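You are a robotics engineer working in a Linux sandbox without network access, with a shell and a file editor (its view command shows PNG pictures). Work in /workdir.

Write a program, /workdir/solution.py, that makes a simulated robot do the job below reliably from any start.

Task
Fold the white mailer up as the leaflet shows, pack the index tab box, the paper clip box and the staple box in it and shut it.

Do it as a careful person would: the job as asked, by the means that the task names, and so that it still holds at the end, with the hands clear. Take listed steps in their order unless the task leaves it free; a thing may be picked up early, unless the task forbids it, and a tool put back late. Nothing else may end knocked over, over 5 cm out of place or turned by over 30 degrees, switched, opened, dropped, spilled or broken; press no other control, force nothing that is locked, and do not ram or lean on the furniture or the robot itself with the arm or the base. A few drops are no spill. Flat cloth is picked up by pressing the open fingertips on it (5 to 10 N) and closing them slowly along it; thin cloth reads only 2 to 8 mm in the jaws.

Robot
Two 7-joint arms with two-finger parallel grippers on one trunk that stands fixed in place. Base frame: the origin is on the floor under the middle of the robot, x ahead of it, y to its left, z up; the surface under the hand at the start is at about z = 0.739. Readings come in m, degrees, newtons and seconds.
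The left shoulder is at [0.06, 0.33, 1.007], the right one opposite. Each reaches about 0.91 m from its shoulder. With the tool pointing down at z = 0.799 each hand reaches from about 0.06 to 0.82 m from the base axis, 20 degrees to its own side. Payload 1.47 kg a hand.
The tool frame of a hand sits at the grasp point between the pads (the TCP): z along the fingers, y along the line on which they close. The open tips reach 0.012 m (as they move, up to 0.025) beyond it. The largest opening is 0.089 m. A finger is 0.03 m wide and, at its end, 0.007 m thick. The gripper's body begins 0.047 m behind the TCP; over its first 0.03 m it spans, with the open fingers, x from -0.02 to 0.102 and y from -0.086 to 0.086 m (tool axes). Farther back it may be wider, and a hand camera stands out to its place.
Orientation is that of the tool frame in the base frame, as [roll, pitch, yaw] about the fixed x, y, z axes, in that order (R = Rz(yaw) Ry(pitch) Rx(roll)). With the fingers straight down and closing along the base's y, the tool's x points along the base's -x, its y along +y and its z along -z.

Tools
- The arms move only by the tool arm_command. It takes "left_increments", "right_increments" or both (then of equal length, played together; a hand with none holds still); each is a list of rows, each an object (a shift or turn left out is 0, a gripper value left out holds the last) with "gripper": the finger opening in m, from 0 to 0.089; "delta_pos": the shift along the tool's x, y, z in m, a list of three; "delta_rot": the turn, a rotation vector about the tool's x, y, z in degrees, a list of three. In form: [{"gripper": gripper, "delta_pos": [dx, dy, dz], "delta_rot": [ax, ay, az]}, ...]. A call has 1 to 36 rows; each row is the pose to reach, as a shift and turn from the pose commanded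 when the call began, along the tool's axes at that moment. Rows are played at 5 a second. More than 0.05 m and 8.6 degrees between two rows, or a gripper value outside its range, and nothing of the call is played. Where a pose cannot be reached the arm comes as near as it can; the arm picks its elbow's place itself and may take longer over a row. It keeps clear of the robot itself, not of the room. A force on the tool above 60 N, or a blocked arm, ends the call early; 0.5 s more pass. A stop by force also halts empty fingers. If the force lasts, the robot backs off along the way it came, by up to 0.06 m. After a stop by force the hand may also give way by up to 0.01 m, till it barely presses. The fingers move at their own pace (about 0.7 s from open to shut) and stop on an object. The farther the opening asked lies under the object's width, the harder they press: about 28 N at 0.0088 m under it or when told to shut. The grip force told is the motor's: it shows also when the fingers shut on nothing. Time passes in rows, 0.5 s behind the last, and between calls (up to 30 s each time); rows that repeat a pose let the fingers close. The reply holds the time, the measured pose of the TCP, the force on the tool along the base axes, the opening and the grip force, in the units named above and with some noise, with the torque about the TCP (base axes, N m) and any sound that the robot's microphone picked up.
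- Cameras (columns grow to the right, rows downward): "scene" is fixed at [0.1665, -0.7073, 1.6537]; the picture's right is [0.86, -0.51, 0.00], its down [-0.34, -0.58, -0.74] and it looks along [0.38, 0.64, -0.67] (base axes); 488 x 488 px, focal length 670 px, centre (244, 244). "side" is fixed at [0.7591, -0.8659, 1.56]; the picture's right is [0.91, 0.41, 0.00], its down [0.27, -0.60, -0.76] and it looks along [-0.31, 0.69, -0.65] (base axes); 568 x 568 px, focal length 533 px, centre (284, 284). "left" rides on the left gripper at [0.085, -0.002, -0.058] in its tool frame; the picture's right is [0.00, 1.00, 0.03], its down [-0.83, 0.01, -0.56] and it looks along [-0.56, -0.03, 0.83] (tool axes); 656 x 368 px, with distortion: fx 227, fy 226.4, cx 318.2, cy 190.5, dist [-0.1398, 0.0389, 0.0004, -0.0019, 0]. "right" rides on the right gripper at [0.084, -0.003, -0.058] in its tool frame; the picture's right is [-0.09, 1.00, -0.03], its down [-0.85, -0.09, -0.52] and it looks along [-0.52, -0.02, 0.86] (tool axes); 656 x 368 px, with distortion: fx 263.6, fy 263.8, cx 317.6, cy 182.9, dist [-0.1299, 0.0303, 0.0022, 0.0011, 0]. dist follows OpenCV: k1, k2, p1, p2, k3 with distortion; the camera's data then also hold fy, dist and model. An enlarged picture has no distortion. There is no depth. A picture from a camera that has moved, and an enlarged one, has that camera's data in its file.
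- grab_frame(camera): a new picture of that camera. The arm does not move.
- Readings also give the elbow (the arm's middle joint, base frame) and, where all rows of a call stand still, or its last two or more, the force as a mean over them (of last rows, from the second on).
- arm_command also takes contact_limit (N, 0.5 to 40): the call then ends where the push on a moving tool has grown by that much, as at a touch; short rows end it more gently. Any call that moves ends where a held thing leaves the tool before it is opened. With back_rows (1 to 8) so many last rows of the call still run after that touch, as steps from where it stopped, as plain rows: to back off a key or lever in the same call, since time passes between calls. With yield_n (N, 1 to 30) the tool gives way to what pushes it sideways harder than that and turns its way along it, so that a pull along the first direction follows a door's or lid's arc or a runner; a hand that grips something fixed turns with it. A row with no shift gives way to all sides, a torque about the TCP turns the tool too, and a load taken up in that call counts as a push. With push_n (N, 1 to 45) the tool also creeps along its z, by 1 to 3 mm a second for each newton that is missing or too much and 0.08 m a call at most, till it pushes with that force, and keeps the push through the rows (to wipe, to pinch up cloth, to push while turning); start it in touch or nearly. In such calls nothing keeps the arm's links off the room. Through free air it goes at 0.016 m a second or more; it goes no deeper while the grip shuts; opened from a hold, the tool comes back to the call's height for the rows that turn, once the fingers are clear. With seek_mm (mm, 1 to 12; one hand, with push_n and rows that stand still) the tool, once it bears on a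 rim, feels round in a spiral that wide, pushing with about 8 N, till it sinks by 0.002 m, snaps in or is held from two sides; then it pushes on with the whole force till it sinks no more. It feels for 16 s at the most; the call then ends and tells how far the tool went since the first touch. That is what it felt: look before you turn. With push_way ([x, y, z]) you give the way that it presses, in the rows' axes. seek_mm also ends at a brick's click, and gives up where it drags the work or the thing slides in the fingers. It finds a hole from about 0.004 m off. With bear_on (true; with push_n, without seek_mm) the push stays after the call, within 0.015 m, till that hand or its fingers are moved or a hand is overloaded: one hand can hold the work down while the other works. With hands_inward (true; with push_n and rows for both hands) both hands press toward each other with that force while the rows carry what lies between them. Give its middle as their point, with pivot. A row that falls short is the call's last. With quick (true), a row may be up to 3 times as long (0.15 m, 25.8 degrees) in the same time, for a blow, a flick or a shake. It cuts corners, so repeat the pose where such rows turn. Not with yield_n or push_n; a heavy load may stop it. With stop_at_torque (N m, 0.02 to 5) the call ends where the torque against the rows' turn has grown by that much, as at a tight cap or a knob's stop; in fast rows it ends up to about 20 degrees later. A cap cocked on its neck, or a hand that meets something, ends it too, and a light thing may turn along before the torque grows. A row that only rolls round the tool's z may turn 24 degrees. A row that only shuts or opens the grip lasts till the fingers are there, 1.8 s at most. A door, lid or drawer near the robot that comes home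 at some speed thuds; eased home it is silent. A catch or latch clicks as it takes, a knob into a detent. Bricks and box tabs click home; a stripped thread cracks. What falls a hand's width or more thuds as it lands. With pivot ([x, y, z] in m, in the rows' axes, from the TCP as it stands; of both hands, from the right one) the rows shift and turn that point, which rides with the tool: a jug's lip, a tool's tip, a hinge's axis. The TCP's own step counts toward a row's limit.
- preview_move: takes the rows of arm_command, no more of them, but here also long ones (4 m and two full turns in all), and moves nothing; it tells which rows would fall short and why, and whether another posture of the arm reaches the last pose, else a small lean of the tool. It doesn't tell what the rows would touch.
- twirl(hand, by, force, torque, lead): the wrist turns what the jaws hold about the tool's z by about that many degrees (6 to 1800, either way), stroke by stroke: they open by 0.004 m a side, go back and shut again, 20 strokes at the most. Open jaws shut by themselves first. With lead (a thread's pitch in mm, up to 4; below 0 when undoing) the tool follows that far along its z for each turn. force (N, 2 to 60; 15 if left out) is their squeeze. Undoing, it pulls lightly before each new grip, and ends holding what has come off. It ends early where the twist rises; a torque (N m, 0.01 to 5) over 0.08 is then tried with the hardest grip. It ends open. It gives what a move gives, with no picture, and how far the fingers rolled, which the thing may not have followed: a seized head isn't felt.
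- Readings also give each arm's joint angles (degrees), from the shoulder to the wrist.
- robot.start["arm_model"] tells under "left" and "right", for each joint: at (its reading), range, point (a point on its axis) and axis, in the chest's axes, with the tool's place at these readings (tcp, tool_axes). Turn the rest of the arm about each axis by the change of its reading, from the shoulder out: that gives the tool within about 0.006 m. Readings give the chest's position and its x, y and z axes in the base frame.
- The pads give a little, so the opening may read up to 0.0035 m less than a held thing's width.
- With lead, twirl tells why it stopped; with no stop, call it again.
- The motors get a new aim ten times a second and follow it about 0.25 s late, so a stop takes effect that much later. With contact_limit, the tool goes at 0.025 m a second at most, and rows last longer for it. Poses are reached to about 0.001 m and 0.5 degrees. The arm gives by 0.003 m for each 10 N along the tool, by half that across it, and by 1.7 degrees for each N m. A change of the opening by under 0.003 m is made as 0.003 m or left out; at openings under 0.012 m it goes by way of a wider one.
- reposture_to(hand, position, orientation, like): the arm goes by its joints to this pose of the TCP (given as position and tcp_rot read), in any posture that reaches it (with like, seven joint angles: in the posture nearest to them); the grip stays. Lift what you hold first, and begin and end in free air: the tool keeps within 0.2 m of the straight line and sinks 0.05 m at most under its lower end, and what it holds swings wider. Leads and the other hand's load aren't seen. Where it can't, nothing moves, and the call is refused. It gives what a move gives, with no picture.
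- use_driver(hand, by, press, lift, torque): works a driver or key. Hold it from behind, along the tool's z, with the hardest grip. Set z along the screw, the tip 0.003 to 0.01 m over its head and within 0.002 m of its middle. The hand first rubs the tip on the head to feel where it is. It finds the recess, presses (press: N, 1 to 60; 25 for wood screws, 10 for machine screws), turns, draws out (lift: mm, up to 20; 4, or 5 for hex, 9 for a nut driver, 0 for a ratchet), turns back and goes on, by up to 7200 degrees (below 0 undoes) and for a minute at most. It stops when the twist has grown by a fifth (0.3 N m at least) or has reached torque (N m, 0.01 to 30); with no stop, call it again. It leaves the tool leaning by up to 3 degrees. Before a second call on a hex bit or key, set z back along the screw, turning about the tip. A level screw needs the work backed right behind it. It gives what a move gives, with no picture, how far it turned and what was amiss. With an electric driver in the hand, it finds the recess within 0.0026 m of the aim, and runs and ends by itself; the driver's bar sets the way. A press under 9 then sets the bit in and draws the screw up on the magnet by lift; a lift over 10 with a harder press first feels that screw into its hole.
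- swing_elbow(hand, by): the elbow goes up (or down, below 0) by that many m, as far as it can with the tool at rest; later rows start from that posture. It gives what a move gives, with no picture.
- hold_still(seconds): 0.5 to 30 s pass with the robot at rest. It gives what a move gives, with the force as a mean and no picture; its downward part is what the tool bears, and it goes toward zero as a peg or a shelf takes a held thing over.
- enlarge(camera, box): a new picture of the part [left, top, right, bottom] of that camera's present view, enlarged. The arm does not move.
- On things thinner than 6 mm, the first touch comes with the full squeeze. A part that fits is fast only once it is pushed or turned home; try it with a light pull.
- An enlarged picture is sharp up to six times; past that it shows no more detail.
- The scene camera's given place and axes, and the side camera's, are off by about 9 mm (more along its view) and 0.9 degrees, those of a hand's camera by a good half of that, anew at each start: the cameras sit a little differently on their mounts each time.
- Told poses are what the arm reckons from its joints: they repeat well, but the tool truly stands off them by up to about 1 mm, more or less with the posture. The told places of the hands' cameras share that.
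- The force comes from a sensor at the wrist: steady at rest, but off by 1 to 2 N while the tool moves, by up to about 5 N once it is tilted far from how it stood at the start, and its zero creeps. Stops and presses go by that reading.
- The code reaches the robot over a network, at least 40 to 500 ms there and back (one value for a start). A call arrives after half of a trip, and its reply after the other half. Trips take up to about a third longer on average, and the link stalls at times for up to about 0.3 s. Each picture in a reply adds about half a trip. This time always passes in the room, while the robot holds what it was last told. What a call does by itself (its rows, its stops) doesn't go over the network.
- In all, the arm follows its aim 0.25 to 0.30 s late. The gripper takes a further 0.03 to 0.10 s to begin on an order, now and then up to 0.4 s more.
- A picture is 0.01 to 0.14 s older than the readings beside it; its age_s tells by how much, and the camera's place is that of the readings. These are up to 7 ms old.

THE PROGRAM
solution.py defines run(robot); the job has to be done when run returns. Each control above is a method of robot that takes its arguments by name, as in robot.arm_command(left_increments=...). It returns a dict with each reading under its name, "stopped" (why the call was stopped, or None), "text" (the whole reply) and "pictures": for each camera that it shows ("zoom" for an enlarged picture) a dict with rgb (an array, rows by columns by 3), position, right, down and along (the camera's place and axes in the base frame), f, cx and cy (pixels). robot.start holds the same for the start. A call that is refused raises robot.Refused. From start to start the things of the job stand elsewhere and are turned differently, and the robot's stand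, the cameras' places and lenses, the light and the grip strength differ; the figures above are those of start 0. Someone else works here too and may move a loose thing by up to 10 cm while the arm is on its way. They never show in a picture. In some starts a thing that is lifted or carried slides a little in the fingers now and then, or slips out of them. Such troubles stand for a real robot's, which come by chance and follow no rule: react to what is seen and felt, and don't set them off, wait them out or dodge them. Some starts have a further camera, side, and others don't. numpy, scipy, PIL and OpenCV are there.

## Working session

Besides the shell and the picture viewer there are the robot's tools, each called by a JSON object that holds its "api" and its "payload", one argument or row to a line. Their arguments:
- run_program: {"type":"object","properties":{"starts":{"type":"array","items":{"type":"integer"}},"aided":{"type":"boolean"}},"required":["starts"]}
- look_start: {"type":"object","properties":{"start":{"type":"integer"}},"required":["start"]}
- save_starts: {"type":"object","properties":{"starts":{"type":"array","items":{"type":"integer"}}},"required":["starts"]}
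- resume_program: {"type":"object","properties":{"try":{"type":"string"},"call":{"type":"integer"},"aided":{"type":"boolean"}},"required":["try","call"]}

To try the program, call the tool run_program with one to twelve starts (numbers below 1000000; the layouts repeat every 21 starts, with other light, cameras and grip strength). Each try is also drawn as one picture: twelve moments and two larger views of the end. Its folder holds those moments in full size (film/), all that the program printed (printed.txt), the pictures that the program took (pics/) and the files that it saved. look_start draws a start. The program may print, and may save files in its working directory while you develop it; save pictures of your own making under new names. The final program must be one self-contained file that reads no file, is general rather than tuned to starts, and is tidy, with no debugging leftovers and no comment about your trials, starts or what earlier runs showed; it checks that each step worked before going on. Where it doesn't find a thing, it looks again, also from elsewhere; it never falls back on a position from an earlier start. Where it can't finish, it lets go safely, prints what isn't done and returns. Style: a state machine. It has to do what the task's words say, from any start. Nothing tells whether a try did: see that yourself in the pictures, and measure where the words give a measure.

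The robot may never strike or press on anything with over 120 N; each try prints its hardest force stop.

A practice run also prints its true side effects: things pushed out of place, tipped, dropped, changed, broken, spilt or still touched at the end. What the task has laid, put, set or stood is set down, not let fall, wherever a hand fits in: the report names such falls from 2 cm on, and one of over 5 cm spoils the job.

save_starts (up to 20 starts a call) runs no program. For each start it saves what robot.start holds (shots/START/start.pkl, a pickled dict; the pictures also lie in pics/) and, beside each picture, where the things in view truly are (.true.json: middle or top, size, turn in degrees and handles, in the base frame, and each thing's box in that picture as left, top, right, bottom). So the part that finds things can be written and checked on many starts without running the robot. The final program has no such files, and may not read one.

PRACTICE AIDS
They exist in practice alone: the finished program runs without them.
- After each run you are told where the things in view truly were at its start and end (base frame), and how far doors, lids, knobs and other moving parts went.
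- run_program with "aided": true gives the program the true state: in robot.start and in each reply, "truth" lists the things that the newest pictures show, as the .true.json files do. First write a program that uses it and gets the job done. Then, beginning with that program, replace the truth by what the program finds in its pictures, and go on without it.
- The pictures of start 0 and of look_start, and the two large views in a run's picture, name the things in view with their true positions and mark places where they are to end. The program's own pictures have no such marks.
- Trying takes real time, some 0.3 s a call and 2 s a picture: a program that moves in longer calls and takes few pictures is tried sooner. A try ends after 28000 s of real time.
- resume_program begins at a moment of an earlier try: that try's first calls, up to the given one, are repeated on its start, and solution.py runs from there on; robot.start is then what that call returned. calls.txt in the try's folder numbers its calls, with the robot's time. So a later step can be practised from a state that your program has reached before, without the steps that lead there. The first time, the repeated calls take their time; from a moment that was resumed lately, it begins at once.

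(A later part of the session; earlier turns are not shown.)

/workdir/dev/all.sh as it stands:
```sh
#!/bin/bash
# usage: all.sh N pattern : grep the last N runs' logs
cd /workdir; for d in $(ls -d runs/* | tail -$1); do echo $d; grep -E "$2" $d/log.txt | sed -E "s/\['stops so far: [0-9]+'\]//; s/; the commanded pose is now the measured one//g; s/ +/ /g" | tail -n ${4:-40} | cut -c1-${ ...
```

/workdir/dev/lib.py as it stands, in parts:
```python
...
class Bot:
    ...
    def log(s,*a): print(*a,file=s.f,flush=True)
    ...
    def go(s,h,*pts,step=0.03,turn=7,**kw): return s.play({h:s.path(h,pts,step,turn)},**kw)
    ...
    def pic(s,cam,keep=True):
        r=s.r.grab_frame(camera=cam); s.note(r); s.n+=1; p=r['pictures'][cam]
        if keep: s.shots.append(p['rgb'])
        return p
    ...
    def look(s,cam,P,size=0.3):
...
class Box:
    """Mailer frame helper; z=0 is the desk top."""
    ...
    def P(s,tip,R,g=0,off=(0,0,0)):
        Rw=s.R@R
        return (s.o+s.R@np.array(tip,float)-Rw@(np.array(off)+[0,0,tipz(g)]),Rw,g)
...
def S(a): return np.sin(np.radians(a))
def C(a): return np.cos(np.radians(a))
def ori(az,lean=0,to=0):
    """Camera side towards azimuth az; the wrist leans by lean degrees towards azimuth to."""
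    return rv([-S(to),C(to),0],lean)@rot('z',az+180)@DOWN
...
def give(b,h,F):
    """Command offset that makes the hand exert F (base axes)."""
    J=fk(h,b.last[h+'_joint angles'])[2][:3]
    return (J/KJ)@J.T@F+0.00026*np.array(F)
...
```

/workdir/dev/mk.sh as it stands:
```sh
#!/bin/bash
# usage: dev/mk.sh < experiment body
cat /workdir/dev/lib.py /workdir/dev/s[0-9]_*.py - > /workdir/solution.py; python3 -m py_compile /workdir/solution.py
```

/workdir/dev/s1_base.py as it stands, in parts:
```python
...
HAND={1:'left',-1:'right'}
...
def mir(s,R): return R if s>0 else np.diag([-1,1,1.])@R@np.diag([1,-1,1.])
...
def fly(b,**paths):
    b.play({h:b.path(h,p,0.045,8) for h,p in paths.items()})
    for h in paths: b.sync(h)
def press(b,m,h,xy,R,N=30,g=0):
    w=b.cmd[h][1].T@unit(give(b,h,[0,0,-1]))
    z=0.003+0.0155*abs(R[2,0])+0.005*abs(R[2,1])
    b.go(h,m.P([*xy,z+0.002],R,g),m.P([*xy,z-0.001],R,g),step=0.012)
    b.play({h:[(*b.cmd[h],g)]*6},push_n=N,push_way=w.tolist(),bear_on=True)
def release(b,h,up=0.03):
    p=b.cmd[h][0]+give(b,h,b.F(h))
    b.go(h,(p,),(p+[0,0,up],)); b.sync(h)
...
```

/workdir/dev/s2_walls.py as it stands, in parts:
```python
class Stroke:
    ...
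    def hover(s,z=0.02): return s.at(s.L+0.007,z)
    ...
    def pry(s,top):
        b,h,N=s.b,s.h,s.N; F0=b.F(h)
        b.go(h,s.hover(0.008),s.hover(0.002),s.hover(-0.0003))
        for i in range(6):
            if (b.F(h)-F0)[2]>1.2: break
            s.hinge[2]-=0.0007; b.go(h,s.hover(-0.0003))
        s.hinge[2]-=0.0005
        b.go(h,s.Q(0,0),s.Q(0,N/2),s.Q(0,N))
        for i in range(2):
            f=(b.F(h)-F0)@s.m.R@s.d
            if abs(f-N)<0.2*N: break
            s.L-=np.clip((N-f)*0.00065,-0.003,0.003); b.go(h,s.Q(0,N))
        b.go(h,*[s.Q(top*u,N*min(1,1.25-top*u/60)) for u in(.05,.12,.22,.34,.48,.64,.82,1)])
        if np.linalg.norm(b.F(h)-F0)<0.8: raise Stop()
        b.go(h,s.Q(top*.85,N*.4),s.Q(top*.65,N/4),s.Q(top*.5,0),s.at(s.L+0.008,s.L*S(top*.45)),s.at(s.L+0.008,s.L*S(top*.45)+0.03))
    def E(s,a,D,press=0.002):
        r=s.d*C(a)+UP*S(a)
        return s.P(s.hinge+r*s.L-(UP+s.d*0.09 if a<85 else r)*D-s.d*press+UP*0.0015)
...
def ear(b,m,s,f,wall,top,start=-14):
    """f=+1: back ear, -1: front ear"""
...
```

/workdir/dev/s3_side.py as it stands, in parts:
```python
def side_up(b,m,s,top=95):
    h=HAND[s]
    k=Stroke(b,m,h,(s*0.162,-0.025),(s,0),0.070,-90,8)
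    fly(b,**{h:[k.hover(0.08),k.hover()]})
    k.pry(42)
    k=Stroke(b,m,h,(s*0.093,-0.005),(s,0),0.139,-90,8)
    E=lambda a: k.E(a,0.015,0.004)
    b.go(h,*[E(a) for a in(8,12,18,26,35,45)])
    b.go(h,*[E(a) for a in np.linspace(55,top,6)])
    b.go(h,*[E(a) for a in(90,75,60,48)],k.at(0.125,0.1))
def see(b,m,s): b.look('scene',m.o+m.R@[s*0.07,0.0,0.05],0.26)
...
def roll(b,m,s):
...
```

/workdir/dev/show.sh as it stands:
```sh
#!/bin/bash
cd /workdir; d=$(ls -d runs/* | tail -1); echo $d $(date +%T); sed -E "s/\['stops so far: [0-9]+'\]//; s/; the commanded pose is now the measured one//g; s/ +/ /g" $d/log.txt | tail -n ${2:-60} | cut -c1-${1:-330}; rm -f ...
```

{"api": "run_program", "payload": {
  "starts": [1,3,8],
  "aided": true
}}

```text
start 1: the program ran to its end; ended at 49 s after 28 calls; force stops 0; side effects: starter box right side is still touched; starter box right roll is still touched; picture: runs/033_start1/film.png
truly, at the start (base frame, m): white mailer middle [0.577, -0.094, 0.745], turned 62.0 degrees; index tab box middle [0.614, -0.349, 0.751], turned 115.0 degrees; white mailer inside top [0.574, -0.092, 0.746], turned 62.0 degrees; paper clip box middle [0.732, -0.202, 0.753], turned -155.0 degrees; staple box middle [0.749, 0.296, 0.752], turned 57.0 degrees; white mailer left inner wall middle [0.483, -0.267, 0.745], turned to 0.0 degrees (shut 90.0, open 0.0); white mailer left wall top middle [0.5, -0.236, 0.745], turned to 0.0 degrees (shut 90.0, open 0.0); white mailer left front ear middle [0.598, -0.234, 0.745], turned to -0.0 degrees (shut 90.0, open 0.0); white mailer left outer wall middle [0.517, -0.205, 0.745], turned to -0.0 degrees (shut 90.0, open 0.0); white mailer right lid wing middle [0.477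, 0.081, 0.745], turned to 0.0 degrees (shut 90.0, open 0.0); white mailer left back ear middle [0.448, -0.153, 0.745], turned to 0.0 degrees (shut 90.0, open 0.0); white mailer front wall middle [0.653, -0.135, 0.745], turned to 0.0 degrees (shut 90.0, open 0.0); white mailer tuck flap middle [0.355, 0.027, 0.745], turned to -0.0 degrees (shut 90.0, open 0.0); white mailer right back ear middle [0.556, 0.047, 0.745], turned to 0.0 degrees (shut 90.0, open 0.0); white mailer lid middle [0.426, -0.012, 0.745], turned to -0.0 degrees (shut 90.0, open 0.0); white mailer back wall middle [0.501, -0.052, 0.745], turned to -0.0 degrees (shut 90.0, open 0.0)
truly, at the end (base frame, m): white mailer middle [0.538, -0.001, 0.745], turned 88.0 degrees; index tab box middle [0.614, -0.349, 0.751], turned 115.0 degrees; white mailer inside top [0.534, -0.001, 0.747], turned 88.0 degrees; paper clip box middle [0.732, -0.202, 0.753], turned -155.0 degrees; staple box middle [0.749, 0.296, 0.752], turned 57.0 degrees; white mailer right wall top middle [0.545, 0.16, 0.745], turned to 0.0 degrees (shut 90.0, open 0.0); white mailer right inner wall middle [0.546, 0.196, 0.745], turned to 0.1 degrees (shut 90.0, open 0.0); white mailer right outer wall middle [0.543, 0.125, 0.745], turned to -0.0 degrees (shut 90.0, open 0.0); white mailer back wall middle [0.451, 0.002, 0.745], turned to -0.0 degrees (shut 90.0, open 0.0); white mailer right front ear middle [0.626, 0.109, 0.755], turned to 0.0 degrees (shut 90.0, open 0.0); white mailer right back ear middle [0.458, 0.116, 0.745], turned to 0.6 degrees (shut 90.0, open 0.0); white mailer lid middle [0.367, 0.006, 0.745], turned to -0.0 degrees (shut 90.0, open 0.0); white mailer right lid wing middle [0.371, 0.112, 0.745], turned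 to 0.0 degrees (shut 90.0, open 0.0); white mailer tuck flap middle [0.285, 0.009, 0.745], turned to 0.0 degrees (shut 90.0, open 0.0); white mailer left back ear middle [0.448, -0.111, 0.745], turned to 0.0 degrees (shut 90.0, open 0.0); white mailer left lid wing middle [0.362, -0.1, 0.745], turned to 0.0 degrees (shut 90.0, open 0.0)
truly, parts that move: white mailer left inner wall turns from 90 (shut) to 0 (open) degrees: 0 at the start, 0 to 0 on the way, 0 at the end; white mailer left wall top turns from 90 (shut) to 0 (open) degrees: 0 at the start, 0 to 0 on the way, -0 at the end; white mailer left front ear turns from 90 (shut) to 0 (open) degrees: -0 at the start, -0 to -0 on the way, 0 at the end; white mailer left outer wall turns from 90 (shut) to 0 (open) degrees: -0 at the start, -0 to -0 on the way, 0 at the end; white mailer right lid wing turns from 90 (shut) to 0 (open) degrees: 0 at the start, 0 to 0 on the way, 0 at the end; white mailer left back ear turns from 90 (shut) to 0 (open) degrees: 0 at the start, 0 to 0 on the way, 0 at the end; white mailer front wall turns from 90 (shut) to 0 (open) degrees: 0 at the start, 0 to 44.2 on the way, 19.1 at the end; white mailer tuck flap turns from 90 (shut) to 0 (open) degrees: -0 at the start, -0 to -0 on the way, 0 at the end

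start 3: the program ran to its end; ended at 23 s after 13 calls; force stops 0; side effects: starter box is still touched; picture: runs/033_start3/film.png
truly, at the start (base frame, m): white mailer middle [0.615, -0.018, 0.738], turned 111.0 degrees; index tab box middle [0.648, -0.339, 0.745], turned -50.0 degrees; white mailer inside top [0.611, -0.019, 0.74], turned 111.0 degrees; paper clip box middle [0.497, 0.319, 0.745], turned -104.0 degrees; staple box middle [0.574, -0.254, 0.744], turned 93.0 degrees; white mailer left lid wing middle [0.493, -0.178, 0.738], turned to 0.0 degrees (shut 90.0, open 0.0); white mailer left back ear middle [0.576, -0.154, 0.738], turned to 0.0 degrees (shut 90.0, open 0.0); white mailer left inner wall middle [0.685, -0.202, 0.738], turned to 0.0 degrees (shut 90.0, open 0.0); white mailer left wall top middle [0.673, -0.169, 0.738], turned to 0.0 degrees (shut 90.0, open 0.0); white mailer left outer wall middle [0.66, -0.135, 0.738], turned to -0.0 degrees (shut 90.0, open 0.0); white mailer lid middle [0.455, -0.079, 0.738], turned to -0.0 degrees (shut 90.0, open 0.0); white mailer tuck flap middle [0.379, -0.108, 0.738], turned to -0.0 degrees (shut 90.0, open 0.0); white mailer back wall middle [0.534, -0.049, 0.738], turned to -0.0 degrees (shut 90.0, open 0.0); white mailer right lid wing middle [0.417, 0.02, 0.738], turned to 0.0 degrees (shut 90.0, open 0.0); white mailer right back ear middle [0.495, 0.058, 0.738], turned to 0.0 degrees (shut 90.0, open 0.0); white mailer left front ear middle [0.735, -0.094, 0.738], turned to -0.0 degrees (shut 90.0, open 0.0)
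truly, at the end (base frame, m): white mailer middle [0.539, -0.002, 0.738], turned 91.0 degrees; index tab box middle [0.648, -0.339, 0.745], turned -50.0 degrees; white mailer inside top [0.535, -0.002, 0.74], turned 91.0 degrees; paper clip box middle [0.497, 0.319, 0.745], turned -104.0 degrees; staple box middle [0.529, -0.268, 0.744], turned 145.0 degrees; white mailer back wall middle [0.452, -0.003, 0.738], turned to 0.0 degrees (shut 90.0, open 0.0); white mailer front wall middle [0.624, 0.0, 0.746], turned to 13.9 degrees (shut 90.0, open 0.0); white mailer left front ear middle [0.625, -0.114, 0.746], turned to 0.0 degrees (shut 90.0, open 0.0); white mailer right outer wall middle [0.536, 0.124, 0.738], turned to 0.1 degrees (shut 90.0, open 0.0); white mailer right back ear middle [0.451, 0.111, 0.738], turned to 0.1 degrees (shut 90.0, open 0.0); white mailer left outer wall middle [0.541, -0.128, 0.738], turned to 0.1 degrees (shut 90.0, open 0.0); white mailer left back ear middle [0.456, -0.117, 0.738], turned to 0.0 degrees (shut 90.0, open 0.0); white mailer right front ear middle [0.621, 0.114, 0.746], turned to 0.0 degrees (shut 90.0, open 0.0); white mailer right wall top middle [0.536, 0.16, 0.738], turned to 0.0 degrees (shut 90.0, open 0.0); white mailer lid middle [0.367, -0.005, 0.738], turned to -0.0 degrees (shut 90.0, open 0.0); white mailer left wall top middle [0.542, -0.163, 0.738], turned to -0.0 degrees (shut 90.0, open 0.0)
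truly, parts that move: white mailer left lid wing turns from 90 (shut) to 0 (open) degrees: 0 at the start, 0 to 0 on the way, 0 at the end; white mailer left back ear turns from 90 (shut) to 0 (open) degrees: 0 at the start, 0 to 0 on the way, 0 at the end; white mailer left inner wall turns from 90 (shut) to 0 (open) degrees: 0 at the start, 0 to 0 on the way, 0 at the end; white mailer left wall top turns from 90 (shut) to 0 (open) degrees: 0 at the start, 0 to 0 on the way, -0 at the end; white mailer left outer wall turns from 90 (shut) to 0 (open) degrees: -0 at the start, -0 to 0.1 on the way, 0.1 at the end; white mailer lid turns from 90 (shut) to 0 (open) degrees: -0 at the start, -0 to -0 on the way, -0 at the end; white mailer tuck flap turns from 90 (shut) to 0 (open) degrees: -0 at the start, -0 to -0 on the way, -0 at the end; white mailer back wall turns from 90 (shut) to 0 (open) degrees: -0 at the start, -0 to -0 on the way, 0 at the end

start 8: the program ran to its end; ended at 74 s after 32 calls; force stops 0; side effects: starter box right side is still touched; starter box right roll is still touched; picture: runs/033_start8/film.png
truly, at the start (base frame, m): white mailer middle [0.546, -0.181, 0.748], turned 82.0 degrees; index tab box middle [0.637, 0.094, 0.754], turned -111.0 degrees; white mailer inside top [0.543, -0.18, 0.749], turned 82.0 degrees; paper clip box middle [0.684, -0.465, 0.756], turned -133.0 degrees; staple box middle [0.59, -0.49, 0.755], turned 149.0 degrees; white mailer left inner wall middle [0.519, -0.376, 0.748], turned to 0.0 degrees (shut 90.0, open 0.0); white mailer left wall top middle [0.524, -0.341, 0.748], turned to 0.0 degrees (shut 90.0, open 0.0); white mailer left outer wall middle [0.529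, -0.305, 0.748], turned to -0.0 degrees (shut 90.0, open 0.0); white mailer left back ear middle [0.446, -0.281, 0.748], turned to 0.0 degrees (shut 90.0, open 0.0); white mailer left front ear middle [0.615, -0.305, 0.748], turned to -0.0 degrees (shut 90.0, open 0.0); white mailer left lid wing middle [0.362, -0.262, 0.748], turned to 0.0 degrees (shut 90.0, open 0.0); white mailer right lid wing middle [0.391, -0.052, 0.748], turned to 0.0 degrees (shut 90.0, open 0.0); white mailer right back ear middle [0.478, -0.056, 0.748], turned to 0.0 degrees (shut 90.0, open 0.0); white mailer right inner wall middle [0.574, 0.015, 0.748], turned to 0.0 degrees (shut 90.0, open 0.0); white mailer right wall top middle [0.569, -0.02, 0.748], turned to 0.0 degrees (shut 90.0, open 0.0); white mailer lid middle [0.377, -0.157, 0.748], turned to -0.0 degrees (shut 90.0, open 0.0)
truly, at the end (base frame, m): white mailer middle [0.517, -0.003, 0.748], turned 87.0 degrees; index tab box middle [0.653, 0.18, 0.754], turned -161.0 degrees; white mailer inside top [0.513, -0.003, 0.75], turned 87.0 degrees; paper clip box middle [0.684, -0.465, 0.756], turned -133.0 degrees; staple box middle [0.59, -0.49, 0.755], turned 149.0 degrees; white mailer right wall top middle [0.526, 0.159, 0.748], turned to -0.2 degrees (shut 90.0, open 0.0); white mailer right inner wall middle [0.528, 0.194, 0.748], turned to 0.3 degrees (shut 90.0, open 0.0); white mailer right outer wall middle [0.524, 0.123, 0.748], turned to -0.0 degrees (shut 90.0, open 0.0); white mailer right front ear middle [0.585, 0.107, 0.778], turned to -1.7 degrees (shut 90.0, open 0.0); white mailer right back ear middle [0.46, 0.114, 0.778], turned to -6.0 degrees (shut 90.0, open 0.0); white mailer front wall middle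 [0.578, -0.006, 0.779], turned to 77.4 degrees (shut 90.0, open 0.0); white mailer left front ear middle [0.573, -0.12, 0.778], turned to -1.3 degrees (shut 90.0, open 0.0); white mailer right lid wing middle [0.444, 0.107, 0.863], turned to 1.5 degrees (shut 90.0, open 0.0); white mailer back wall middle [0.456, 0.0, 0.78], turned to 76.4 degrees (shut 90.0, open 0.0); white mailer left outer wall middle [0.511, -0.129, 0.748], turned to 0.0 degrees (shut 90.0, open 0.0); white mailer lid middle [0.437, 0.001, 0.863], turned to 1.8 degrees (shut 90.0, open 0.0)
truly, parts that move: white mailer left inner wall turns from 90 (shut) to 0 (open) degrees: 0 at the start, 0 to 0 on the way, 0 at the end; white mailer left wall top turns from 90 (shut) to 0 (open) degrees: 0 at the start, 0 to 0 on the way, 0 at the end; white mailer left outer wall turns from 90 (shut) to 0 (open) degrees: -0 at the start, -0 to -0 on the way, 0 at the end; white mailer left back ear turns from 90 (shut) to 0 (open) degrees: 0 at the start, -17.1 to 0 on the way, -5.9 at the end; white mailer left front ear turns from 90 (shut) to 0 (open) degrees: -0 at the start, -10 to -0 on the way, -1.3 at the end; white mailer left lid wing turns from 90 (shut) to 0 (open) degrees: 0 at the start, 0 to 0 on the way, 0 at the end; white mailer right lid wing turns from 90 (shut) to 0 (open) degrees: 0 at the start, 0 to 2.8 on the way, 1.5 at the end; white mailer right back ear turns from 90 (shut) to 0 (open) degrees: 0 at the start, -17.3 to 0 on the way, -6 at the end
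```

```bash
cd /workdir; dev/all.sh 3 "w=|wanted|stop"
```

```text
runs/033_start1
[0.54, -0.002, 0.745] 88.0 wanted 90.0
#10 t=26.6 R(-41.4 -68.3 49.6) e(5.0 -2.3 2.3) F(7.8 -0.7 2.4) o61.6 | fw=44
#11 t=29.2 R(-40.0 -97.5 55.2) e(0.5 0.1 -0.5) F(0.2 -0.1 -0.3) o60.1 | fw=19
runs/033_start3
[0.54, -0.002, 0.738] 92.0 wanted 90.00000000000001
#11 t=22.6 R(-38.4 -63.6 47.6) e(0.6 0.8 1.3) F(0.0 -0.1 0.1) o60.0 | fw=14
runs/033_start8
[0.529, -0.004, 0.748] 91.0 wanted 90.0
#10 t=26.5 R(-40.5 -66.4 47.3) e(3.4 -1.0 0.4) F(6.6 0.8 1.2) o61.2 | fw=45
#11 t=28.4 R(-39.5 -96.9 54.5) e(-0.2 0.6 -1.2) F(0.0 0.3 -0.2) o60.0 | fw=19
#20 t=44.8 R(90.5 128.4 110.5) e(-3.1 0.6 -1.1) F(-4.5 -0.5 1.6) o80.9 | bw=35 l=13 rlw=3
#21 t=46.7 R(90.2 181.6 84.9) e(-0.4 -0.1 -0.3) F(-0.1 0.2 0.0) o80.2 | bw=9 l=-0 rlw=1
#23 t=54.1 R(21.3 18.5 35.5) e(-0.4 1.2 4.7) F(-3.5 -1.2 9.0) | bw=138 lbe=-2 l=2 rbe=-4
#24 t=56.3 R(20.9 13.5 29.0) e(4.1 0.6 -1.8) F(-10.6 2.5 38.8) | bw=146 lbe=-16 rbe=-16
#26 t=60.8 R(116.1 137.0 240.7) e(3.6 4.7 -2.9) F(-0.2 0.1 -0.1) | bw=77 rbe=-6
#29 t=68.4 R(-29.2 -15.6 35.4) e(1.1 0.9 3.5) F(2.3 -0.3 2.0) | fw=132 lbe=-6
#30 t=70.6 R(-28.7 -9.0 26.5) e(-6.2 0.7 -5.3) F(11.1 -0.5 32.8) | fw=144 lfe=-10 rfe=-11
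#31 t=73.2 R(-28.5 -88.0 83.4) e(1.6 2.1 -7.8) F(-0.4 0.3 -0.5) | fw=77 lfe=-1 rfe=-2
```

```bash
cd /workdir; f(){ sed -E "s/ +/ /g" runs/033_start$1/log.txt | sed -n "$2" | cut -c1-170; echo; }; f 1 '14,30p'; f 3 '4,14p'; f 8 '12,30p'
```

```text
#14 t=34.4 L(147.8 -0.2 7.2) e(0.0 -0.1 1.6) F(-1.2 0.4 4.9) | 
#15 t=36.5 L(147.8 -0.2 7.2) e(0.0 0.1 1.4) F(-3.4 -0.6 34.3) | 
#16 t=37.6 R(47.2 91.0 72.4) e(86.5 -46.3 70.5) F(-0.1 -0.4 -0.2) o80.1 right SHORT: row 1 (row 1: joint 1, 7 at its end; short by 0.027 m and 2.0 degrees) | 
#17 t=38.7 R(47.4 93.7 71.6) e(83.9 -46.1 70.4) F(-0.1 -0.4 0.0) o80.1 right SHORT: row 1 (row 1: joint 1, 7 at its end; short by 0.022 m and 1.0 degrees) | 
#18 t=39.7 R(47.3 95.5 70.0) e(82.1 -46.2 69.5) F(-0.4 0.3 -0.3) o80.1 right SHORT: row 1 (row 1: joint 1, 7 at its end; short by 0.028 m and 2.0 degrees) | 
#19 t=40.8 R(47.7 96.2 69.6) e(81.4 -45.7 69.8) F(-0.2 0.0 -0.4) o80.1 right SHORT: row 1 (row 1: joint 1, 7 at its end; short by 0.028 m and 2.0 degrees) | 
#20 t=41.9 R(48.0 98.4 68.7) e(79.3 -45.5 69.6) F(0.3 0.1 0.2) o80.1 right SHORT: row 1 (row 1: joint 1, 7 at its end; short by 0.028 m and 2.0 degrees) | 
#21 t=42.9 R(47.2 99.7 66.9) e(78.0 -46.2 68.5) F(-0.1 0.0 0.0) o80.1 right SHORT: row 1 (row 1: joint 1, 7 at its end; short by 0.027 m and 2.0 degrees) | 
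#22 t=43.9 R(48.0 101.0 66.2) e(76.7 -45.4 68.5) F(0.0 -0.2 -0.3) o80.1 right SHORT: row 1 (row 1: joint 1, 7 at its end; short by 0.027 m and 2.0 degrees) | 
#23 t=45.0 R(47.4 102.2 65.7) e(64.3 -44.9 67.7) F(0.0 0.0 -0.3) o80.1 right SHORT: row 1 (row 1: joint 1, 7 at its end; short by 0.025 m and 2.0 degrees) | 
#24 t=46.1 R(47.9 103.9 64.2) e(59.7 -44.4 66.2) F(-0.1 -0.2 0.1) o80.1 right SHORT: row 1 (row 1: joint 1, 7 at its end; short by 0.024 m and 2.0 degrees) | 
#25 t=47.1 R(47.2 103.8 63.5) e(56.7 -45.0 65.5) F(-0.5 -0.3 -0.1) o80.1 right SHORT: row 1 (row 1: joint 1, 7 at its end; short by 0.023 m and 2.0 degrees) | 
#26 t=48.2 R(47.9 105.8 62.4) e(13.4 -42.9 -40.0) F(-0.1 -0.2 0.1) o80.1 right SHORT: row 1 (row 1: joint 1, 7 at its end; short by 0.022 m and 2.0 degrees) | 
 pic 0 
 pic 1 

[0.54, -0.002, 0.738] 92.0 wanted 90.00000000000001
#5 t=12.9 L(0.3 22.9 29.9) e(-0.7 0.3 -0.1) F(0.0 0.0 0.2) R(-39.6 -95.6 22.9) e(-0.5 0.4 0.7) F(-0.1 0.3 -0.2) o60.0 | 
#6 t=14.2 L(-0.8 21.4 5.8) e(0.8 -0.8 0.9) F(0.2 -0.2 0.7) | 
#7 t=16.1 L(-0.6 21.9 4.3) e(-0.3 -0.1 -0.9) F(-1.9 -0.9 33.1) | 
#8 t=17.3 R(-40.4 -95.7 2.5) e(-0.3 -0.4 0.6) F(-0.1 -0.1 0.4) o60.0 | 
#9 t=18.2 R(-40.1 -96.3 2.5) e(0.3 -0.1 1.3) F(-0.6 -0.8 1.4) o60.0 | 
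#10 t=19.5 R(-39.5 -86.7 2.4) e(6.5 -1.5 3.2) F(11.0 1.2 0.0) o62.0 | 
#11 t=22.6 R(-38.4 -63.6 47.6) e(0.6 0.8 1.3) F(0.0 -0.1 0.1) o60.0 | fw=14
 pic 0 
 pic 1 

#12 t=29.8 L(-1.4 24.5 31.7) e(-6.8 4.2 -21.9) F(-0.1 0.2 -0.4) | 
#13 t=33.4 L(147.6 -0.4 30.2) e(0.5 -0.4 0.2) F(0.1 0.1 -0.2) R(90.1 178.9 20.8) e(-0.4 -0.2 -1.4) F(-0.3 0.0 0.2) o80.2 | 
#14 t=34.8 L(148.4 -0.4 6.5) e(0.4 0.4 0.9) F(0.7 0.1 2.3) | 
#15 t=36.8 L(148.5 -0.2 6.4) e(-0.1 0.7 0.6) F(-2.0 -0.9 34.3) | 
#16 t=38.1 R(90.2 178.8 2.0) e(-0.3 -0.1 0.1) F(-0.1 0.2 0.0) o80.2 | 
#17 t=39.9 R(90.8 178.4 1.8) e(0.1 0.5 0.6) F(0.6 0.1 1.4) o80.2 | 
#18 t=41.4 R(90.2 172.5 1.5) e(-5.2 0.1 -0.8) F(-7.9 -1.0 3.2) o81.7 | 
#19 t=42.3 R(90.2 172.7 1.6) e(-3.7 0.2 -0.6) F(-5.7 -1.4 3.2) o81.3 | 
#20 t=44.8 R(90.5 128.4 110.5) e(-3.1 0.6 -1.1) F(-4.5 -0.5 1.6) o80.9 | bw=35 l=13 rlw=3
#21 t=46.7 R(90.2 181.6 84.9) e(-0.4 -0.1 -0.3) F(-0.1 0.2 0.0) o80.2 | bw=9 l=-0 rlw=1
#22 t=50.0 R(111.9 217.2 11.0) e(0.3 -0.1 -0.7) F(0.1 -0.2 0.5) | 
#23 t=54.1 R(21.3 18.5 35.5) e(-0.4 1.2 4.7) F(-3.5 -1.2 9.0) | bw=138 lbe=-2 l=2 rbe=-4
#24 t=56.3 R(20.9 13.5 29.0) e(4.1 0.6 -1.8) F(-10.6 2.5 38.8) | bw=146 lbe=-16 rbe=-16
 pic 0 
#26 t=60.8 R(116.1 137.0 240.7) e(3.6 4.7 -2.9) F(-0.2 0.1 -0.1) | bw=77 rbe=-6
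#27 t=63.3 R(2.4 -135.4 120.9) e(0.4 2.2 0.9) F(-0.1 0.8 -0.2) | 
#28 t=65.2 R(-32.4 -133.7 3.4) e(0.1 -2.3 -1.0) F(0.1 0.4 -0.6) | 
#29 t=68.4 R(-29.2 -15.6 35.4) e(1.1 0.9 3.5) F(2.3 -0.3 2.0) | fw=132 lbe=-6
#30 t=70.6 R(-28.7 -9.0 26.5) e(-6.2 0.7 -5.3) F(11.1 -0.5 32.8) | fw=144 lfe=-10 rfe=-11
```

View /workdir/runs/033_start8/sheet.png

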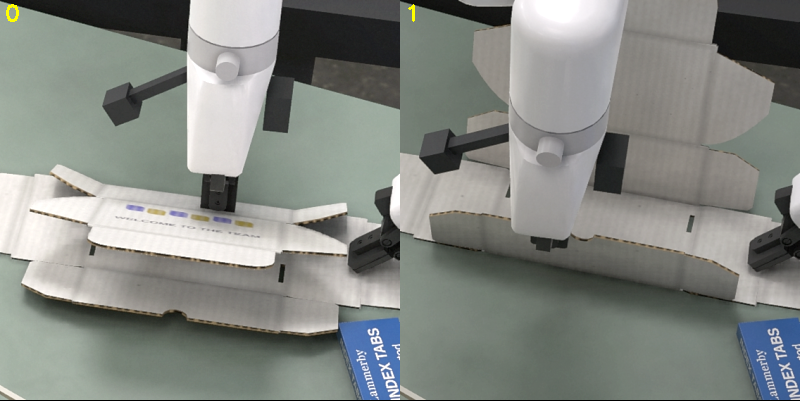

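```bash
cd /workdir
python3 - <<'EOF'
s=open('dev/s3_side.py').read()
s=s.replace("""    b.go(h,*[E(a) for a in(8,12,18,26,35,45)])""","""    b.go(h,k.hover(0.004),k.hover(0.001),*[E(a) for a in(6,9,12,18,26,35,45)])""").replace("k.pry(42)","k.pry(55)")
open('dev/s3_side.py','w').write(s)
s=open('dev/s2_walls.py').read()
s=s.replace("min(1,1.25-top*u/60)","min(1,1.3-top*u/80)")
open('dev/s2_walls.py','w').write(s)
EOF
dev/mk.sh <<'EOF'
def ex(b):
    b.pic('scene',False); m=Box(b)
    fly(b,right=[m.P([-0.19,-0.08,0.13],ori(-90)),m.P([-0.19,-0.04,0.1],mir(-1,ori(-90,45,0)))])
    ear(b,m,-1,-1,78,176); ear(b,m,-1,1,78,176)
    R=mir(-1,ori(-90,45,0)); press(b,m,'right',(-0.14,0),R,25)
    release(b,'left')
    ear(b,m,1,-1,76,176); ear(b,m,1,1,76,176)
    b.look('side',m.o,0.3); b.pic('left'); b.log(b.T['white mailer']['centre'],m.o)
    fly(b,left=[m.P([0.2,-0.02,0.08],ori(-90,20,0))])
    side_up(b,m,1); see(b,m,1); roll(b,m,1)
EOF
```

```text
(no output)
```

{"api": "resume_program", "payload": {
  "try": "030_start16",
  "call": 35,
  "aided": true
}}

```text
start 16: the program ran to its end; ended at 155 s after 47 calls; force stops 0; side effects: starter box right side is still touched; starter box right inner is still touched; starter box left side is still touched; picture: runs/034_start16/film.png
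truly, at the start (base frame, m): white mailer middle [0.547, 0.064, 0.747], turned 75.0 degrees; index tab box middle [0.861, -0.062, 0.754], turned -39.0 degrees; white mailer inside top [0.543, 0.065, 0.749], turned 75.0 degrees; paper clip box middle [0.587, 0.354, 0.754], turned 56.0 degrees; staple box middle [0.793, -0.363, 0.754], turned -168.0 degrees; white mailer right outer wall middle [0.58, 0.185, 0.747], turned to -0.0 degrees (shut 90.0, open 0.0); white mailer right wall top middle [0.59, 0.22, 0.747], turned to 0.0 degrees (shut 90.0, open 0.0); white mailer right back ear middle [0.495, 0.196, 0.747], turned to 0.0 degrees (shut 90.0, open 0.0); white mailer right inner wall middle [0.599, 0.254, 0.747], turned to 0.0 degrees (shut 90.0, open 0.0); white mailer right front ear middle [0.659, 0.151, 0.747], turned to -0.0 degrees (shut 90.0, open 0.0); white mailer right lid wing middle [0.409, 0.211, 0.747], turned to 0.0 degrees (shut 90.0, open 0.0); white mailer back wall middle [0.463, 0.087, 0.747], turned to -0.0 degrees (shut 90.0, open 0.0); white mailer front wall middle [0.63, 0.041, 0.747], turned to 0.0 degrees (shut 90.0, open 0.0); white mailer left inner wall middle [0.495, -0.126, 0.747], turned to 0.0 degrees (shut 90.0, open 0.0); white mailer lid middle [0.381, 0.109, 0.747], turned to -0.0 degrees (shut 90.0, open 0.0); white mailer left wall top middle [0.504, -0.092, 0.747], turned to 0.0 degrees (shut 90.0, open 0.0)
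truly, at the end (base frame, m): white mailer middle [0.537, 0.0, 0.747], turned 88.0 degrees; index tab box middle [0.861, -0.062, 0.754], turned -39.0 degrees; white mailer inside top [0.533, 0.0, 0.749], turned 88.0 degrees; paper clip box middle [0.587, 0.354, 0.754], turned 56.0 degrees; staple box middle [0.793, -0.363, 0.754], turned -168.0 degrees; white mailer right wall top middle [0.54, 0.091, 0.815], turned to 26.9 degrees (shut 90.0, open 0.0); white mailer right inner wall middle [0.54, 0.073, 0.791], turned to 120.5 degrees (shut 90.0, open 0.0); white mailer left wall top middle [0.531, -0.162, 0.747], turned to 0.8 degrees (shut 90.0, open 0.0); white mailer right outer wall middle [0.541, 0.093, 0.78], turned to 89.8 degrees (shut 90.0, open 0.0); white mailer left outer wall middle [0.533, -0.126, 0.747], turned to -0.4 degrees (shut 90.0, open 0.0); white mailer right front ear middle [0.582, 0.088, 0.784], turned to 89.4 degrees (shut 90.0, open 0.0); white mailer left inner wall middle [0.53, -0.197, 0.747], turned to -0.0 degrees (shut 90.0, open 0.0); white mailer right back ear middle [0.497, 0.091, 0.785], turned to 89.4 degrees (shut 90.0, open 0.0); white mailer left front ear middle [0.575, -0.095, 0.785], turned to 82.4 degrees (shut 90.0, open 0.0); white mailer left back ear middle [0.49, -0.089, 0.785], turned to 88.5 degrees (shut 90.0, open 0.0); white mailer front wall middle [0.602, -0.003, 0.778], turned to 71.2 degrees (shut 90.0, open 0.0)
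truly, parts that move: white mailer right outer wall turns from 90 (shut) to 0 (open) degrees: -0 at the start, -0 to 93.7 on the way, 89.8 at the end; white mailer right wall top turns from 90 (shut) to 0 (open) degrees: 0 at the start, -0.1 to 26.9 on the way, 26.9 at the end; white mailer right back ear turns from 90 (shut) to 0 (open) degrees: 0 at the start, -11.1 to 172 on the way, 89.4 at the end; white mailer right inner wall turns from 90 (shut) to 0 (open) degrees: 0 at the start, 0 to 123.3 on the way, 120.5 at the end; white mailer right front ear turns from 90 (shut) to 0 (open) degrees: -0 at the start, -10.4 to 172 on the way, 89.4 at the end; white mailer right lid wing turns from 90 (shut) to 0 (open) degrees: 0 at the start, 0 to 1.5 on the way, 1.4 at the end; white mailer back wall turns from 90 (shut) to 0 (open) degrees: -0 at the start, -0 to 79.1 on the way, 67.6 at the end; white mailer front wall turns from 90 (shut) to 0 (open) degrees: 0 at the start, 0 to 79.4 on the way, 71.2 at the end
```

```bash
cd /workdir; dev/show.sh 220 60
```

```text
runs/034_start16 17:42:03
#2 t=79.8 R(-188.8 -39.1 101.1) e(-0.8 1.3 1.2) F(-0.6 1.3 -0.3) | lfe=-10 rbe=-11 rfe=-10
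#3 t=82.3 R(-146.0 -95.4 19.8) e(0.3 -1.1 -0.2) F(-0.5 1.3 -0.4) | fw=79
#4 t=86.2 R(-55.5 -35.1 11.6) e(-1.4 -0.7 -0.1) F(-2.6 0.6 0.2) | bw=79 fw=73 lbe=-11 lfe=172
#5 t=88.9 R(-139.6 -0.3 34.6) e(0.3 0.4 -0.3) F(-0.4 1.2 -0.2) | lfe=90
#6 t=91.2 R(-145.3 95.1 19.5) e(-0.2 -0.3 -0.4) F(-0.6 1.2 -0.3) | 
#7 t=95.1 R(-55.2 37.4 12.0) e(0.1 -0.5 0.2) F(0.6 0.1 0.4) | bw=69 lbe=171
#8 t=98.2 R(-138.8 -0.4 35.1) e(0.5 1.1 0.1) F(-0.6 1.2 -0.2) | lbe=89 lfe=82
#9 t=99.7 R(-139.1 -0.3 6.5) e(0.4 0.8 0.9) F(-1.7 0.3 2.6) | 
#10 t=101.6 R(-139.2 -0.2 6.4) e(0.1 0.6 0.6) F(-4.1 0.6 29.7) | 
#11 t=103.0 L(146.6 -0.8 35.0) e(-5.8 2.0 -17.7) F(0.0 0.1 -0.2) | 
#12 t=104.7 L(144.2 -94.8 20.1) e(-0.1 -0.8 0.2) F(0.0 0.0 -0.1) | fw=68
#13 t=108.6 L(54.6 -35.7 11.5) e(-1.1 -0.1 -0.4) F(-1.5 -0.3 0.5) | fw=74 rfe=172
#14 t=110.7 L(140.9 0.3 35.2) e(-0.3 1.0 0.2) F(0.3 0.3 0.0) | rfe=89
#15 t=113.0 L(145.0 94.3 18.9) e(0.7 0.1 -1.1) F(0.0 0.4 0.1) | 
#16 t=116.9 L(54.6 37.9 12.2) e(0.3 -0.2 0.3) F(0.9 0.4 0.7) | bw=68 rbe=172
#17 t=119.2 L(139.7 -0.0 35.1) e(0.1 -0.2 0.1) F(0.2 0.1 -0.1) | rbe=90 rfe=81
 pic 0 
[0.537, 0.0, 0.747] [0.536 0. 0.746]
#21 t=122.2 L(199.4 -19.1 78.9) e(-1.0 -0.6 -1.1) F(0.0 0.2 -0.1) | 
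#22 t=124.5 L(209.6 -25.8 23.3) e(0.9 0.5 1.1) F(-0.2 0.2 0.0) o60.0 | 
#23 t=126.5 L(208.9 -24.5 2.3) e(-0.5 -0.2 0.4) F(0.5 0.2 1.4) o60.0 | 
#24 t=127.8 L(200.1 -24.1 2.1) e(-0.4 5.4 -0.3) F(-0.3 6.2 2.5) o61.5 | 
#25 t=128.8 L(200.0 -24.1 2.0) e(-0.3 6.5 -0.5) F(-0.4 7.5 1.9) o61.5 | 
#26 t=131.1 L(171.0 -24.2 57.6) e(0.2 3.6 1.0) F(-1.3 5.6 5.1) o61.5 | riw=42 rwt=13
#27 t=133.0 L(208.7 -24.4 60.4) e(-0.6 -0.1 -0.1) F(-0.1 0.2 -0.2) o60.0 | riw=18 rwt=2
#28 t=135.7 L(157.1 -4.2 86.9) e(-0.7 1.0 -0.1) F(-0.8 1.6 0.3) o60.4 | low=4 riw=37 row=12 rwt=12
#29 t=138.4 L(48.7 -4.9 126.8) e(-0.0 0.4 -0.5) F(-0.9 0.9 0.0) o60.0 | low=1 l=6 rfe=85 riw=30 row=78 rwt=9
#30 t=140.7 L(188.0 -4.6 102.3) e(-0.4 -0.1 0.1) F(-0.4 0.3 -0.1) o60.0 | riw=19 row=37 rwt=2
 pic 2 
#33 t=142.5 L(209.4 -4.0 80.4) e(0.0 -0.6 0.4) F(-0.2 0.5 -0.1) | riw=17 row=33
#34 t=145.6 L(40.8 -4.9 86.7) e(1.0 1.0 -0.1) F(-0.7 0.4 1.8) | rbe=99 rfe=101 riw=56 row=94 rwt=16
#35 t=147.7 L(75.9 -4.8 60.5) e(0.8 1.3 0.1) F(-0.4 0.6 1.4) o80.1 | riw=76
 pic 3 
#37 t=149.2 L(70.0 -4.7 43.7) e(0.8 1.1 -0.0) F(-0.6 0.6 1.7) o52.0 | fw=71 rbe=97 rfe=99 riw=104 rwt=14
 pic 4 
#39 t=150.6 L(78.0 -4.9 39.0) e(0.7 -1.2 6.0) F(-4.7 1.1 11.6) o31.3 | rbe=93 rfe=93 riw=123 row=91 rwt=17
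 pic 5 
#41 t=152.3 L(80.0 -4.8 37.9) e(0.4 -4.8 7.6) F(-3.0 -4.7 12.8) o28.4 | rbe=90 rfe=90 rwt=23
#43 t=153.7 L(80.4 -4.8 37.7) e(0.2 -9.4 9.5) F(-4.9 -8.5 14.8) o28.1 | low=-0 riw=122 rwt=25
#45 t=154.9 L(80.7 -5.1 37.5) e(0.4 -9.1 9.3) F(-4.2 -8.9 13.9) o28.1 | 
 pic 8 rwt=26
```

View /tmp/m.png

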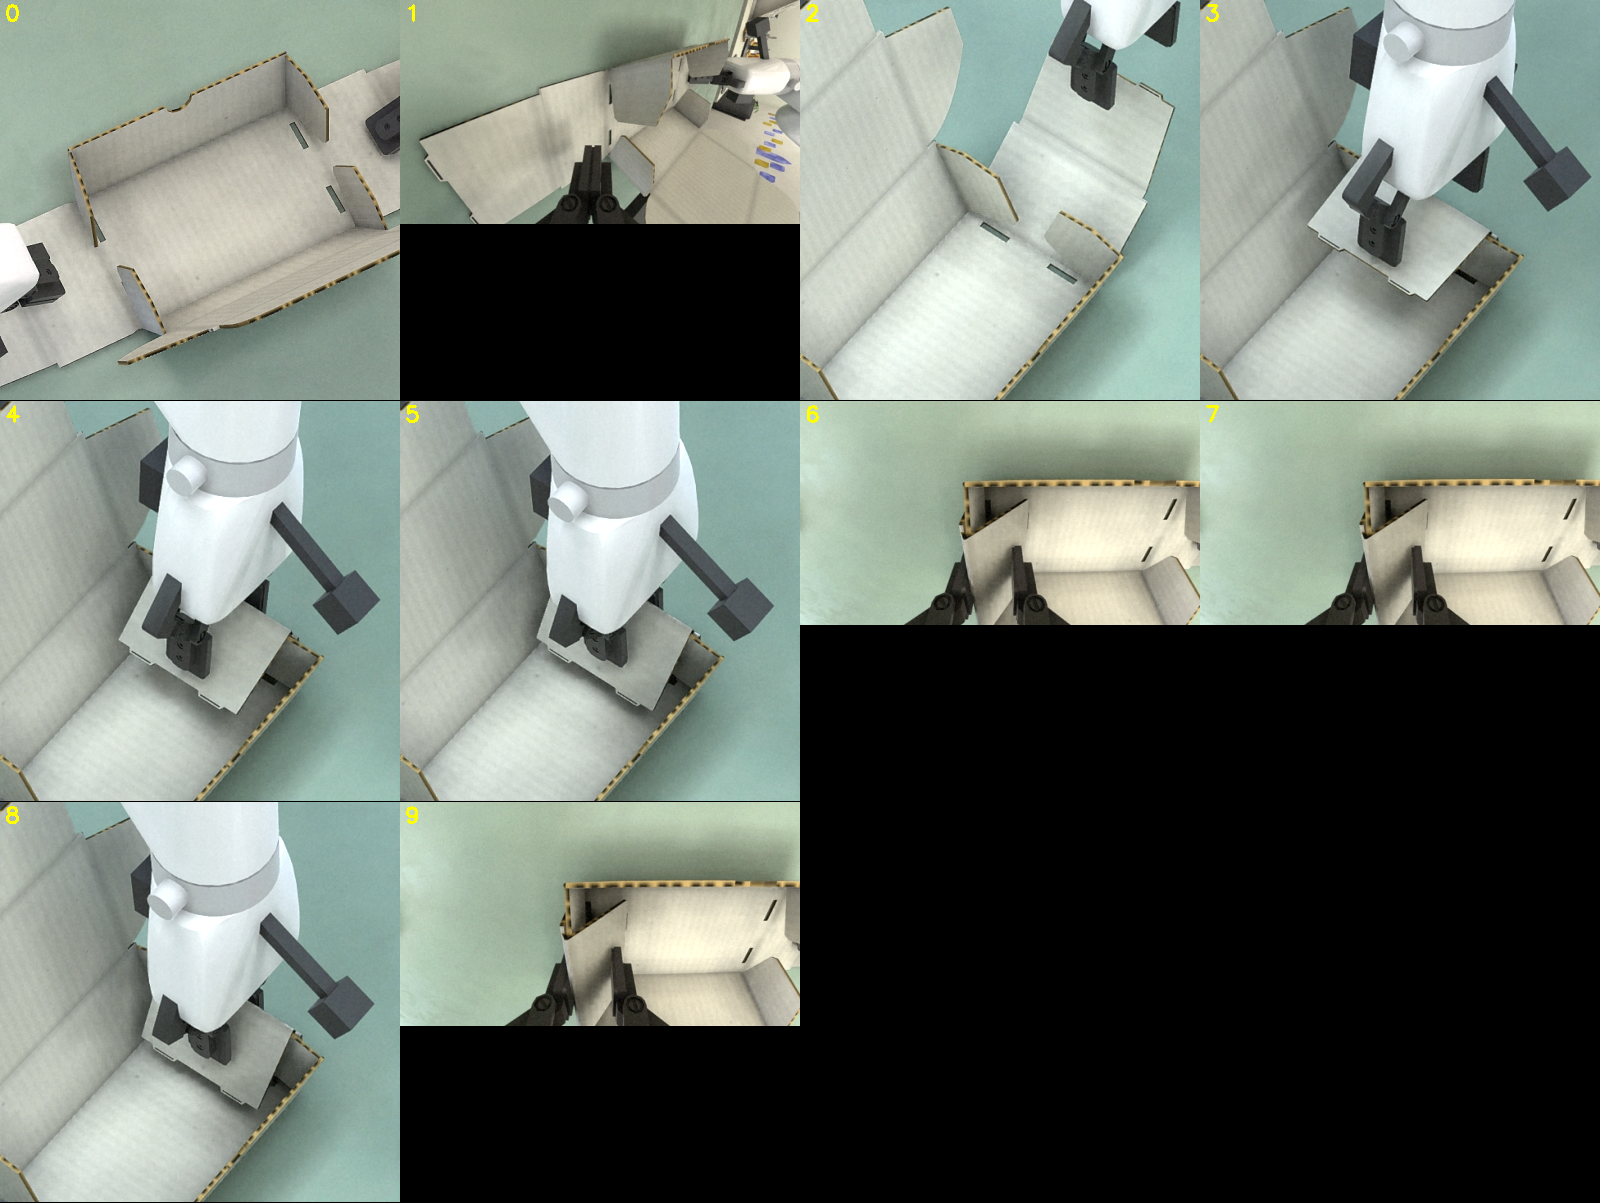

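```bash
cd /workdir
cat >> dev/s3_side.py <<'EOF'
def chain(s,al,tw,be,r,y=-0.004):
    p=np.array([0.093,0.0015])+0.0655*np.array([C(al),S(al)])+0.0065*np.array([C(al+tw),S(al+tw)])+r*np.array([C(be),S(be)])
    return np.array([s*p[0],y,p[1]])
def toggle(b,m,s,F=26):
    h=HAND[s]; k=Stroke(b,m,h,(s*0.093,-0.004),(s,0),0.139,-90,8); E=lambda a: k.E(a,0.015,0.004)
    b.go(h,k.hover(0.004),*[E(a) for a in(8,12,18,26,35,45,55,65,74)])
    G=lambda al,tw,be,r,g: m.P(chain(s,al,tw,be,r),mir(s,ori(-90,90-be,0)),g)
    b.go(h,*[(G(56,10,90,0.05,g)[0]-m.R[:,0]*s*(g/2-0.002),G(56,10,90,0.05,g)[1],g) for g in(0.06,0.045,0.03,0.016,0.016)])
    b.go(h,G(56,10,90,0.01,0.016),step=0.012); b.go(h,G(56,10,90,0.01,0),G(56,10,90,0.01,0)); b.pic(h)
    p,R,g=G(50,15,115,0.01,0); b.go(h,(p,R,g)); d=-m.R@[s*C(50),0,S(50)]
    for f in(10,18,26,32): b.go(h,(p+give(b,h,d*f)+d*f*0.0001,),step=0.004)
    b.pic(h)
    b.go(h,G(45,25,92,0.01,0),step=0.008); b.go(h,G(45,25,92,0.01,0.03),G(45,25,92,0.08,0.03))
EOF
dev/mk.sh <<'EOF'
def ex(b):
    b.pic('scene',False); m=Box(b); b.g['left']=0.06
    toggle(b,m,1); see(b,m,1)
EOF
```

```text
(no output)
```

{"api": "resume_program", "payload": {
  "try": "034_start16",
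  "call": 62,
  "aided": true
}}

```text
start 16: the program ran to its end; ended at 152 s after 16 calls; force stops 0; side effects: starter box left side is still touched; picture: runs/035_start16/film.png
truly, at the start (base frame, m): white mailer middle [0.547, 0.064, 0.747], turned 75.0 degrees; index tab box middle [0.861, -0.062, 0.754], turned -39.0 degrees; white mailer inside top [0.543, 0.065, 0.749], turned 75.0 degrees; paper clip box middle [0.587, 0.354, 0.754], turned 56.0 degrees; staple box middle [0.793, -0.363, 0.754], turned -168.0 degrees; white mailer right outer wall middle [0.58, 0.185, 0.747], turned to -0.0 degrees (shut 90.0, open 0.0); white mailer right wall top middle [0.59, 0.22, 0.747], turned to 0.0 degrees (shut 90.0, open 0.0); white mailer right back ear middle [0.495, 0.196, 0.747], turned to 0.0 degrees (shut 90.0, open 0.0); white mailer right inner wall middle [0.599, 0.254, 0.747], turned to 0.0 degrees (shut 90.0, open 0.0); white mailer right front ear middle [0.659, 0.151, 0.747], turned to -0.0 degrees (shut 90.0, open 0.0); white mailer right lid wing middle [0.409, 0.211, 0.747], turned to 0.0 degrees (shut 90.0, open 0.0); white mailer back wall middle [0.463, 0.087, 0.747], turned to -0.0 degrees (shut 90.0, open 0.0); white mailer front wall middle [0.63, 0.041, 0.747], turned to 0.0 degrees (shut 90.0, open 0.0); white mailer left inner wall middle [0.495, -0.126, 0.747], turned to 0.0 degrees (shut 90.0, open 0.0); white mailer lid middle [0.381, 0.109, 0.747], turned to -0.0 degrees (shut 90.0, open 0.0); white mailer left wall top middle [0.504, -0.092, 0.747], turned to 0.0 degrees (shut 90.0, open 0.0)
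truly, at the end (base frame, m): white mailer middle [0.536, -0.001, 0.747], turned 88.0 degrees; index tab box middle [0.861, -0.062, 0.754], turned -39.0 degrees; white mailer inside top [0.532, 0.0, 0.749], turned 88.0 degrees; paper clip box middle [0.587, 0.354, 0.754], turned 56.0 degrees; staple box middle [0.793, -0.363, 0.754], turned -168.0 degrees; white mailer left wall top middle [0.531, -0.162, 0.747], turned to 0.6 degrees (shut 90.0, open 0.0); white mailer left outer wall middle [0.533, -0.126, 0.747], turned to -0.1 degrees (shut 90.0, open 0.0); white mailer left inner wall middle [0.53, -0.198, 0.748], turned to -0.0 degrees (shut 90.0, open 0.0); white mailer left front ear middle [0.575, -0.095, 0.784], turned to 82.4 degrees (shut 90.0, open 0.0); white mailer left back ear middle [0.49, -0.09, 0.785], turned to 88.5 degrees (shut 90.0, open 0.0); white mailer right inner wall middle [0.541, 0.159, 0.808], turned to 62.3 degrees (shut 90.0, open 0.0); white mailer right lid wing middle [0.447, 0.108, 0.858], turned to 1.4 degrees (shut 90.0, open 0.0); white mailer right wall top middle [0.541, 0.156, 0.774], turned to 2.8 degrees (shut 90.0, open 0.0); white mailer right front ear middle [0.581, 0.092, 0.784], turned to 81.0 degrees (shut 90.0, open 0.0); white mailer left lid wing middle [0.44, -0.104, 0.858], turned to 0.0 degrees (shut 90.0, open 0.0); white mailer right back ear middle [0.495, 0.091, 0.785], turned to 89.5 degrees (shut 90.0, open 0.0)
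truly, parts that move: white mailer right outer wall turns from 90 (shut) to 0 (open) degrees: -0 at the start, -0 to 51 on the way, 8.9 at the end; white mailer right wall top turns from 90 (shut) to 0 (open) degrees: 0 at the start, -0.1 to 13.5 on the way, 2.8 at the end; white mailer right back ear turns from 90 (shut) to 0 (open) degrees: 0 at the start, -11.1 to 172 on the way, 89.5 at the end; white mailer right inner wall turns from 90 (shut) to 0 (open) degrees: 0 at the start, 0 to 114.7 on the way, 62.3 at the end; white mailer right front ear turns from 90 (shut) to 0 (open) degrees: -0 at the start, -10.4 to 172 on the way, 81 at the end; white mailer right lid wing turns from 90 (shut) to 0 (open) degrees: 0 at the start, 0 to 1.5 on the way, 1.4 at the end; white mailer back wall turns from 90 (shut) to 0 (open) degrees: -0 at the start, -0 to 79.1 on the way, 67.6 at the end; white mailer front wall turns from 90 (shut) to 0 (open) degrees: 0 at the start, 0 to 79.4 on the way, 73.9 at the end
```

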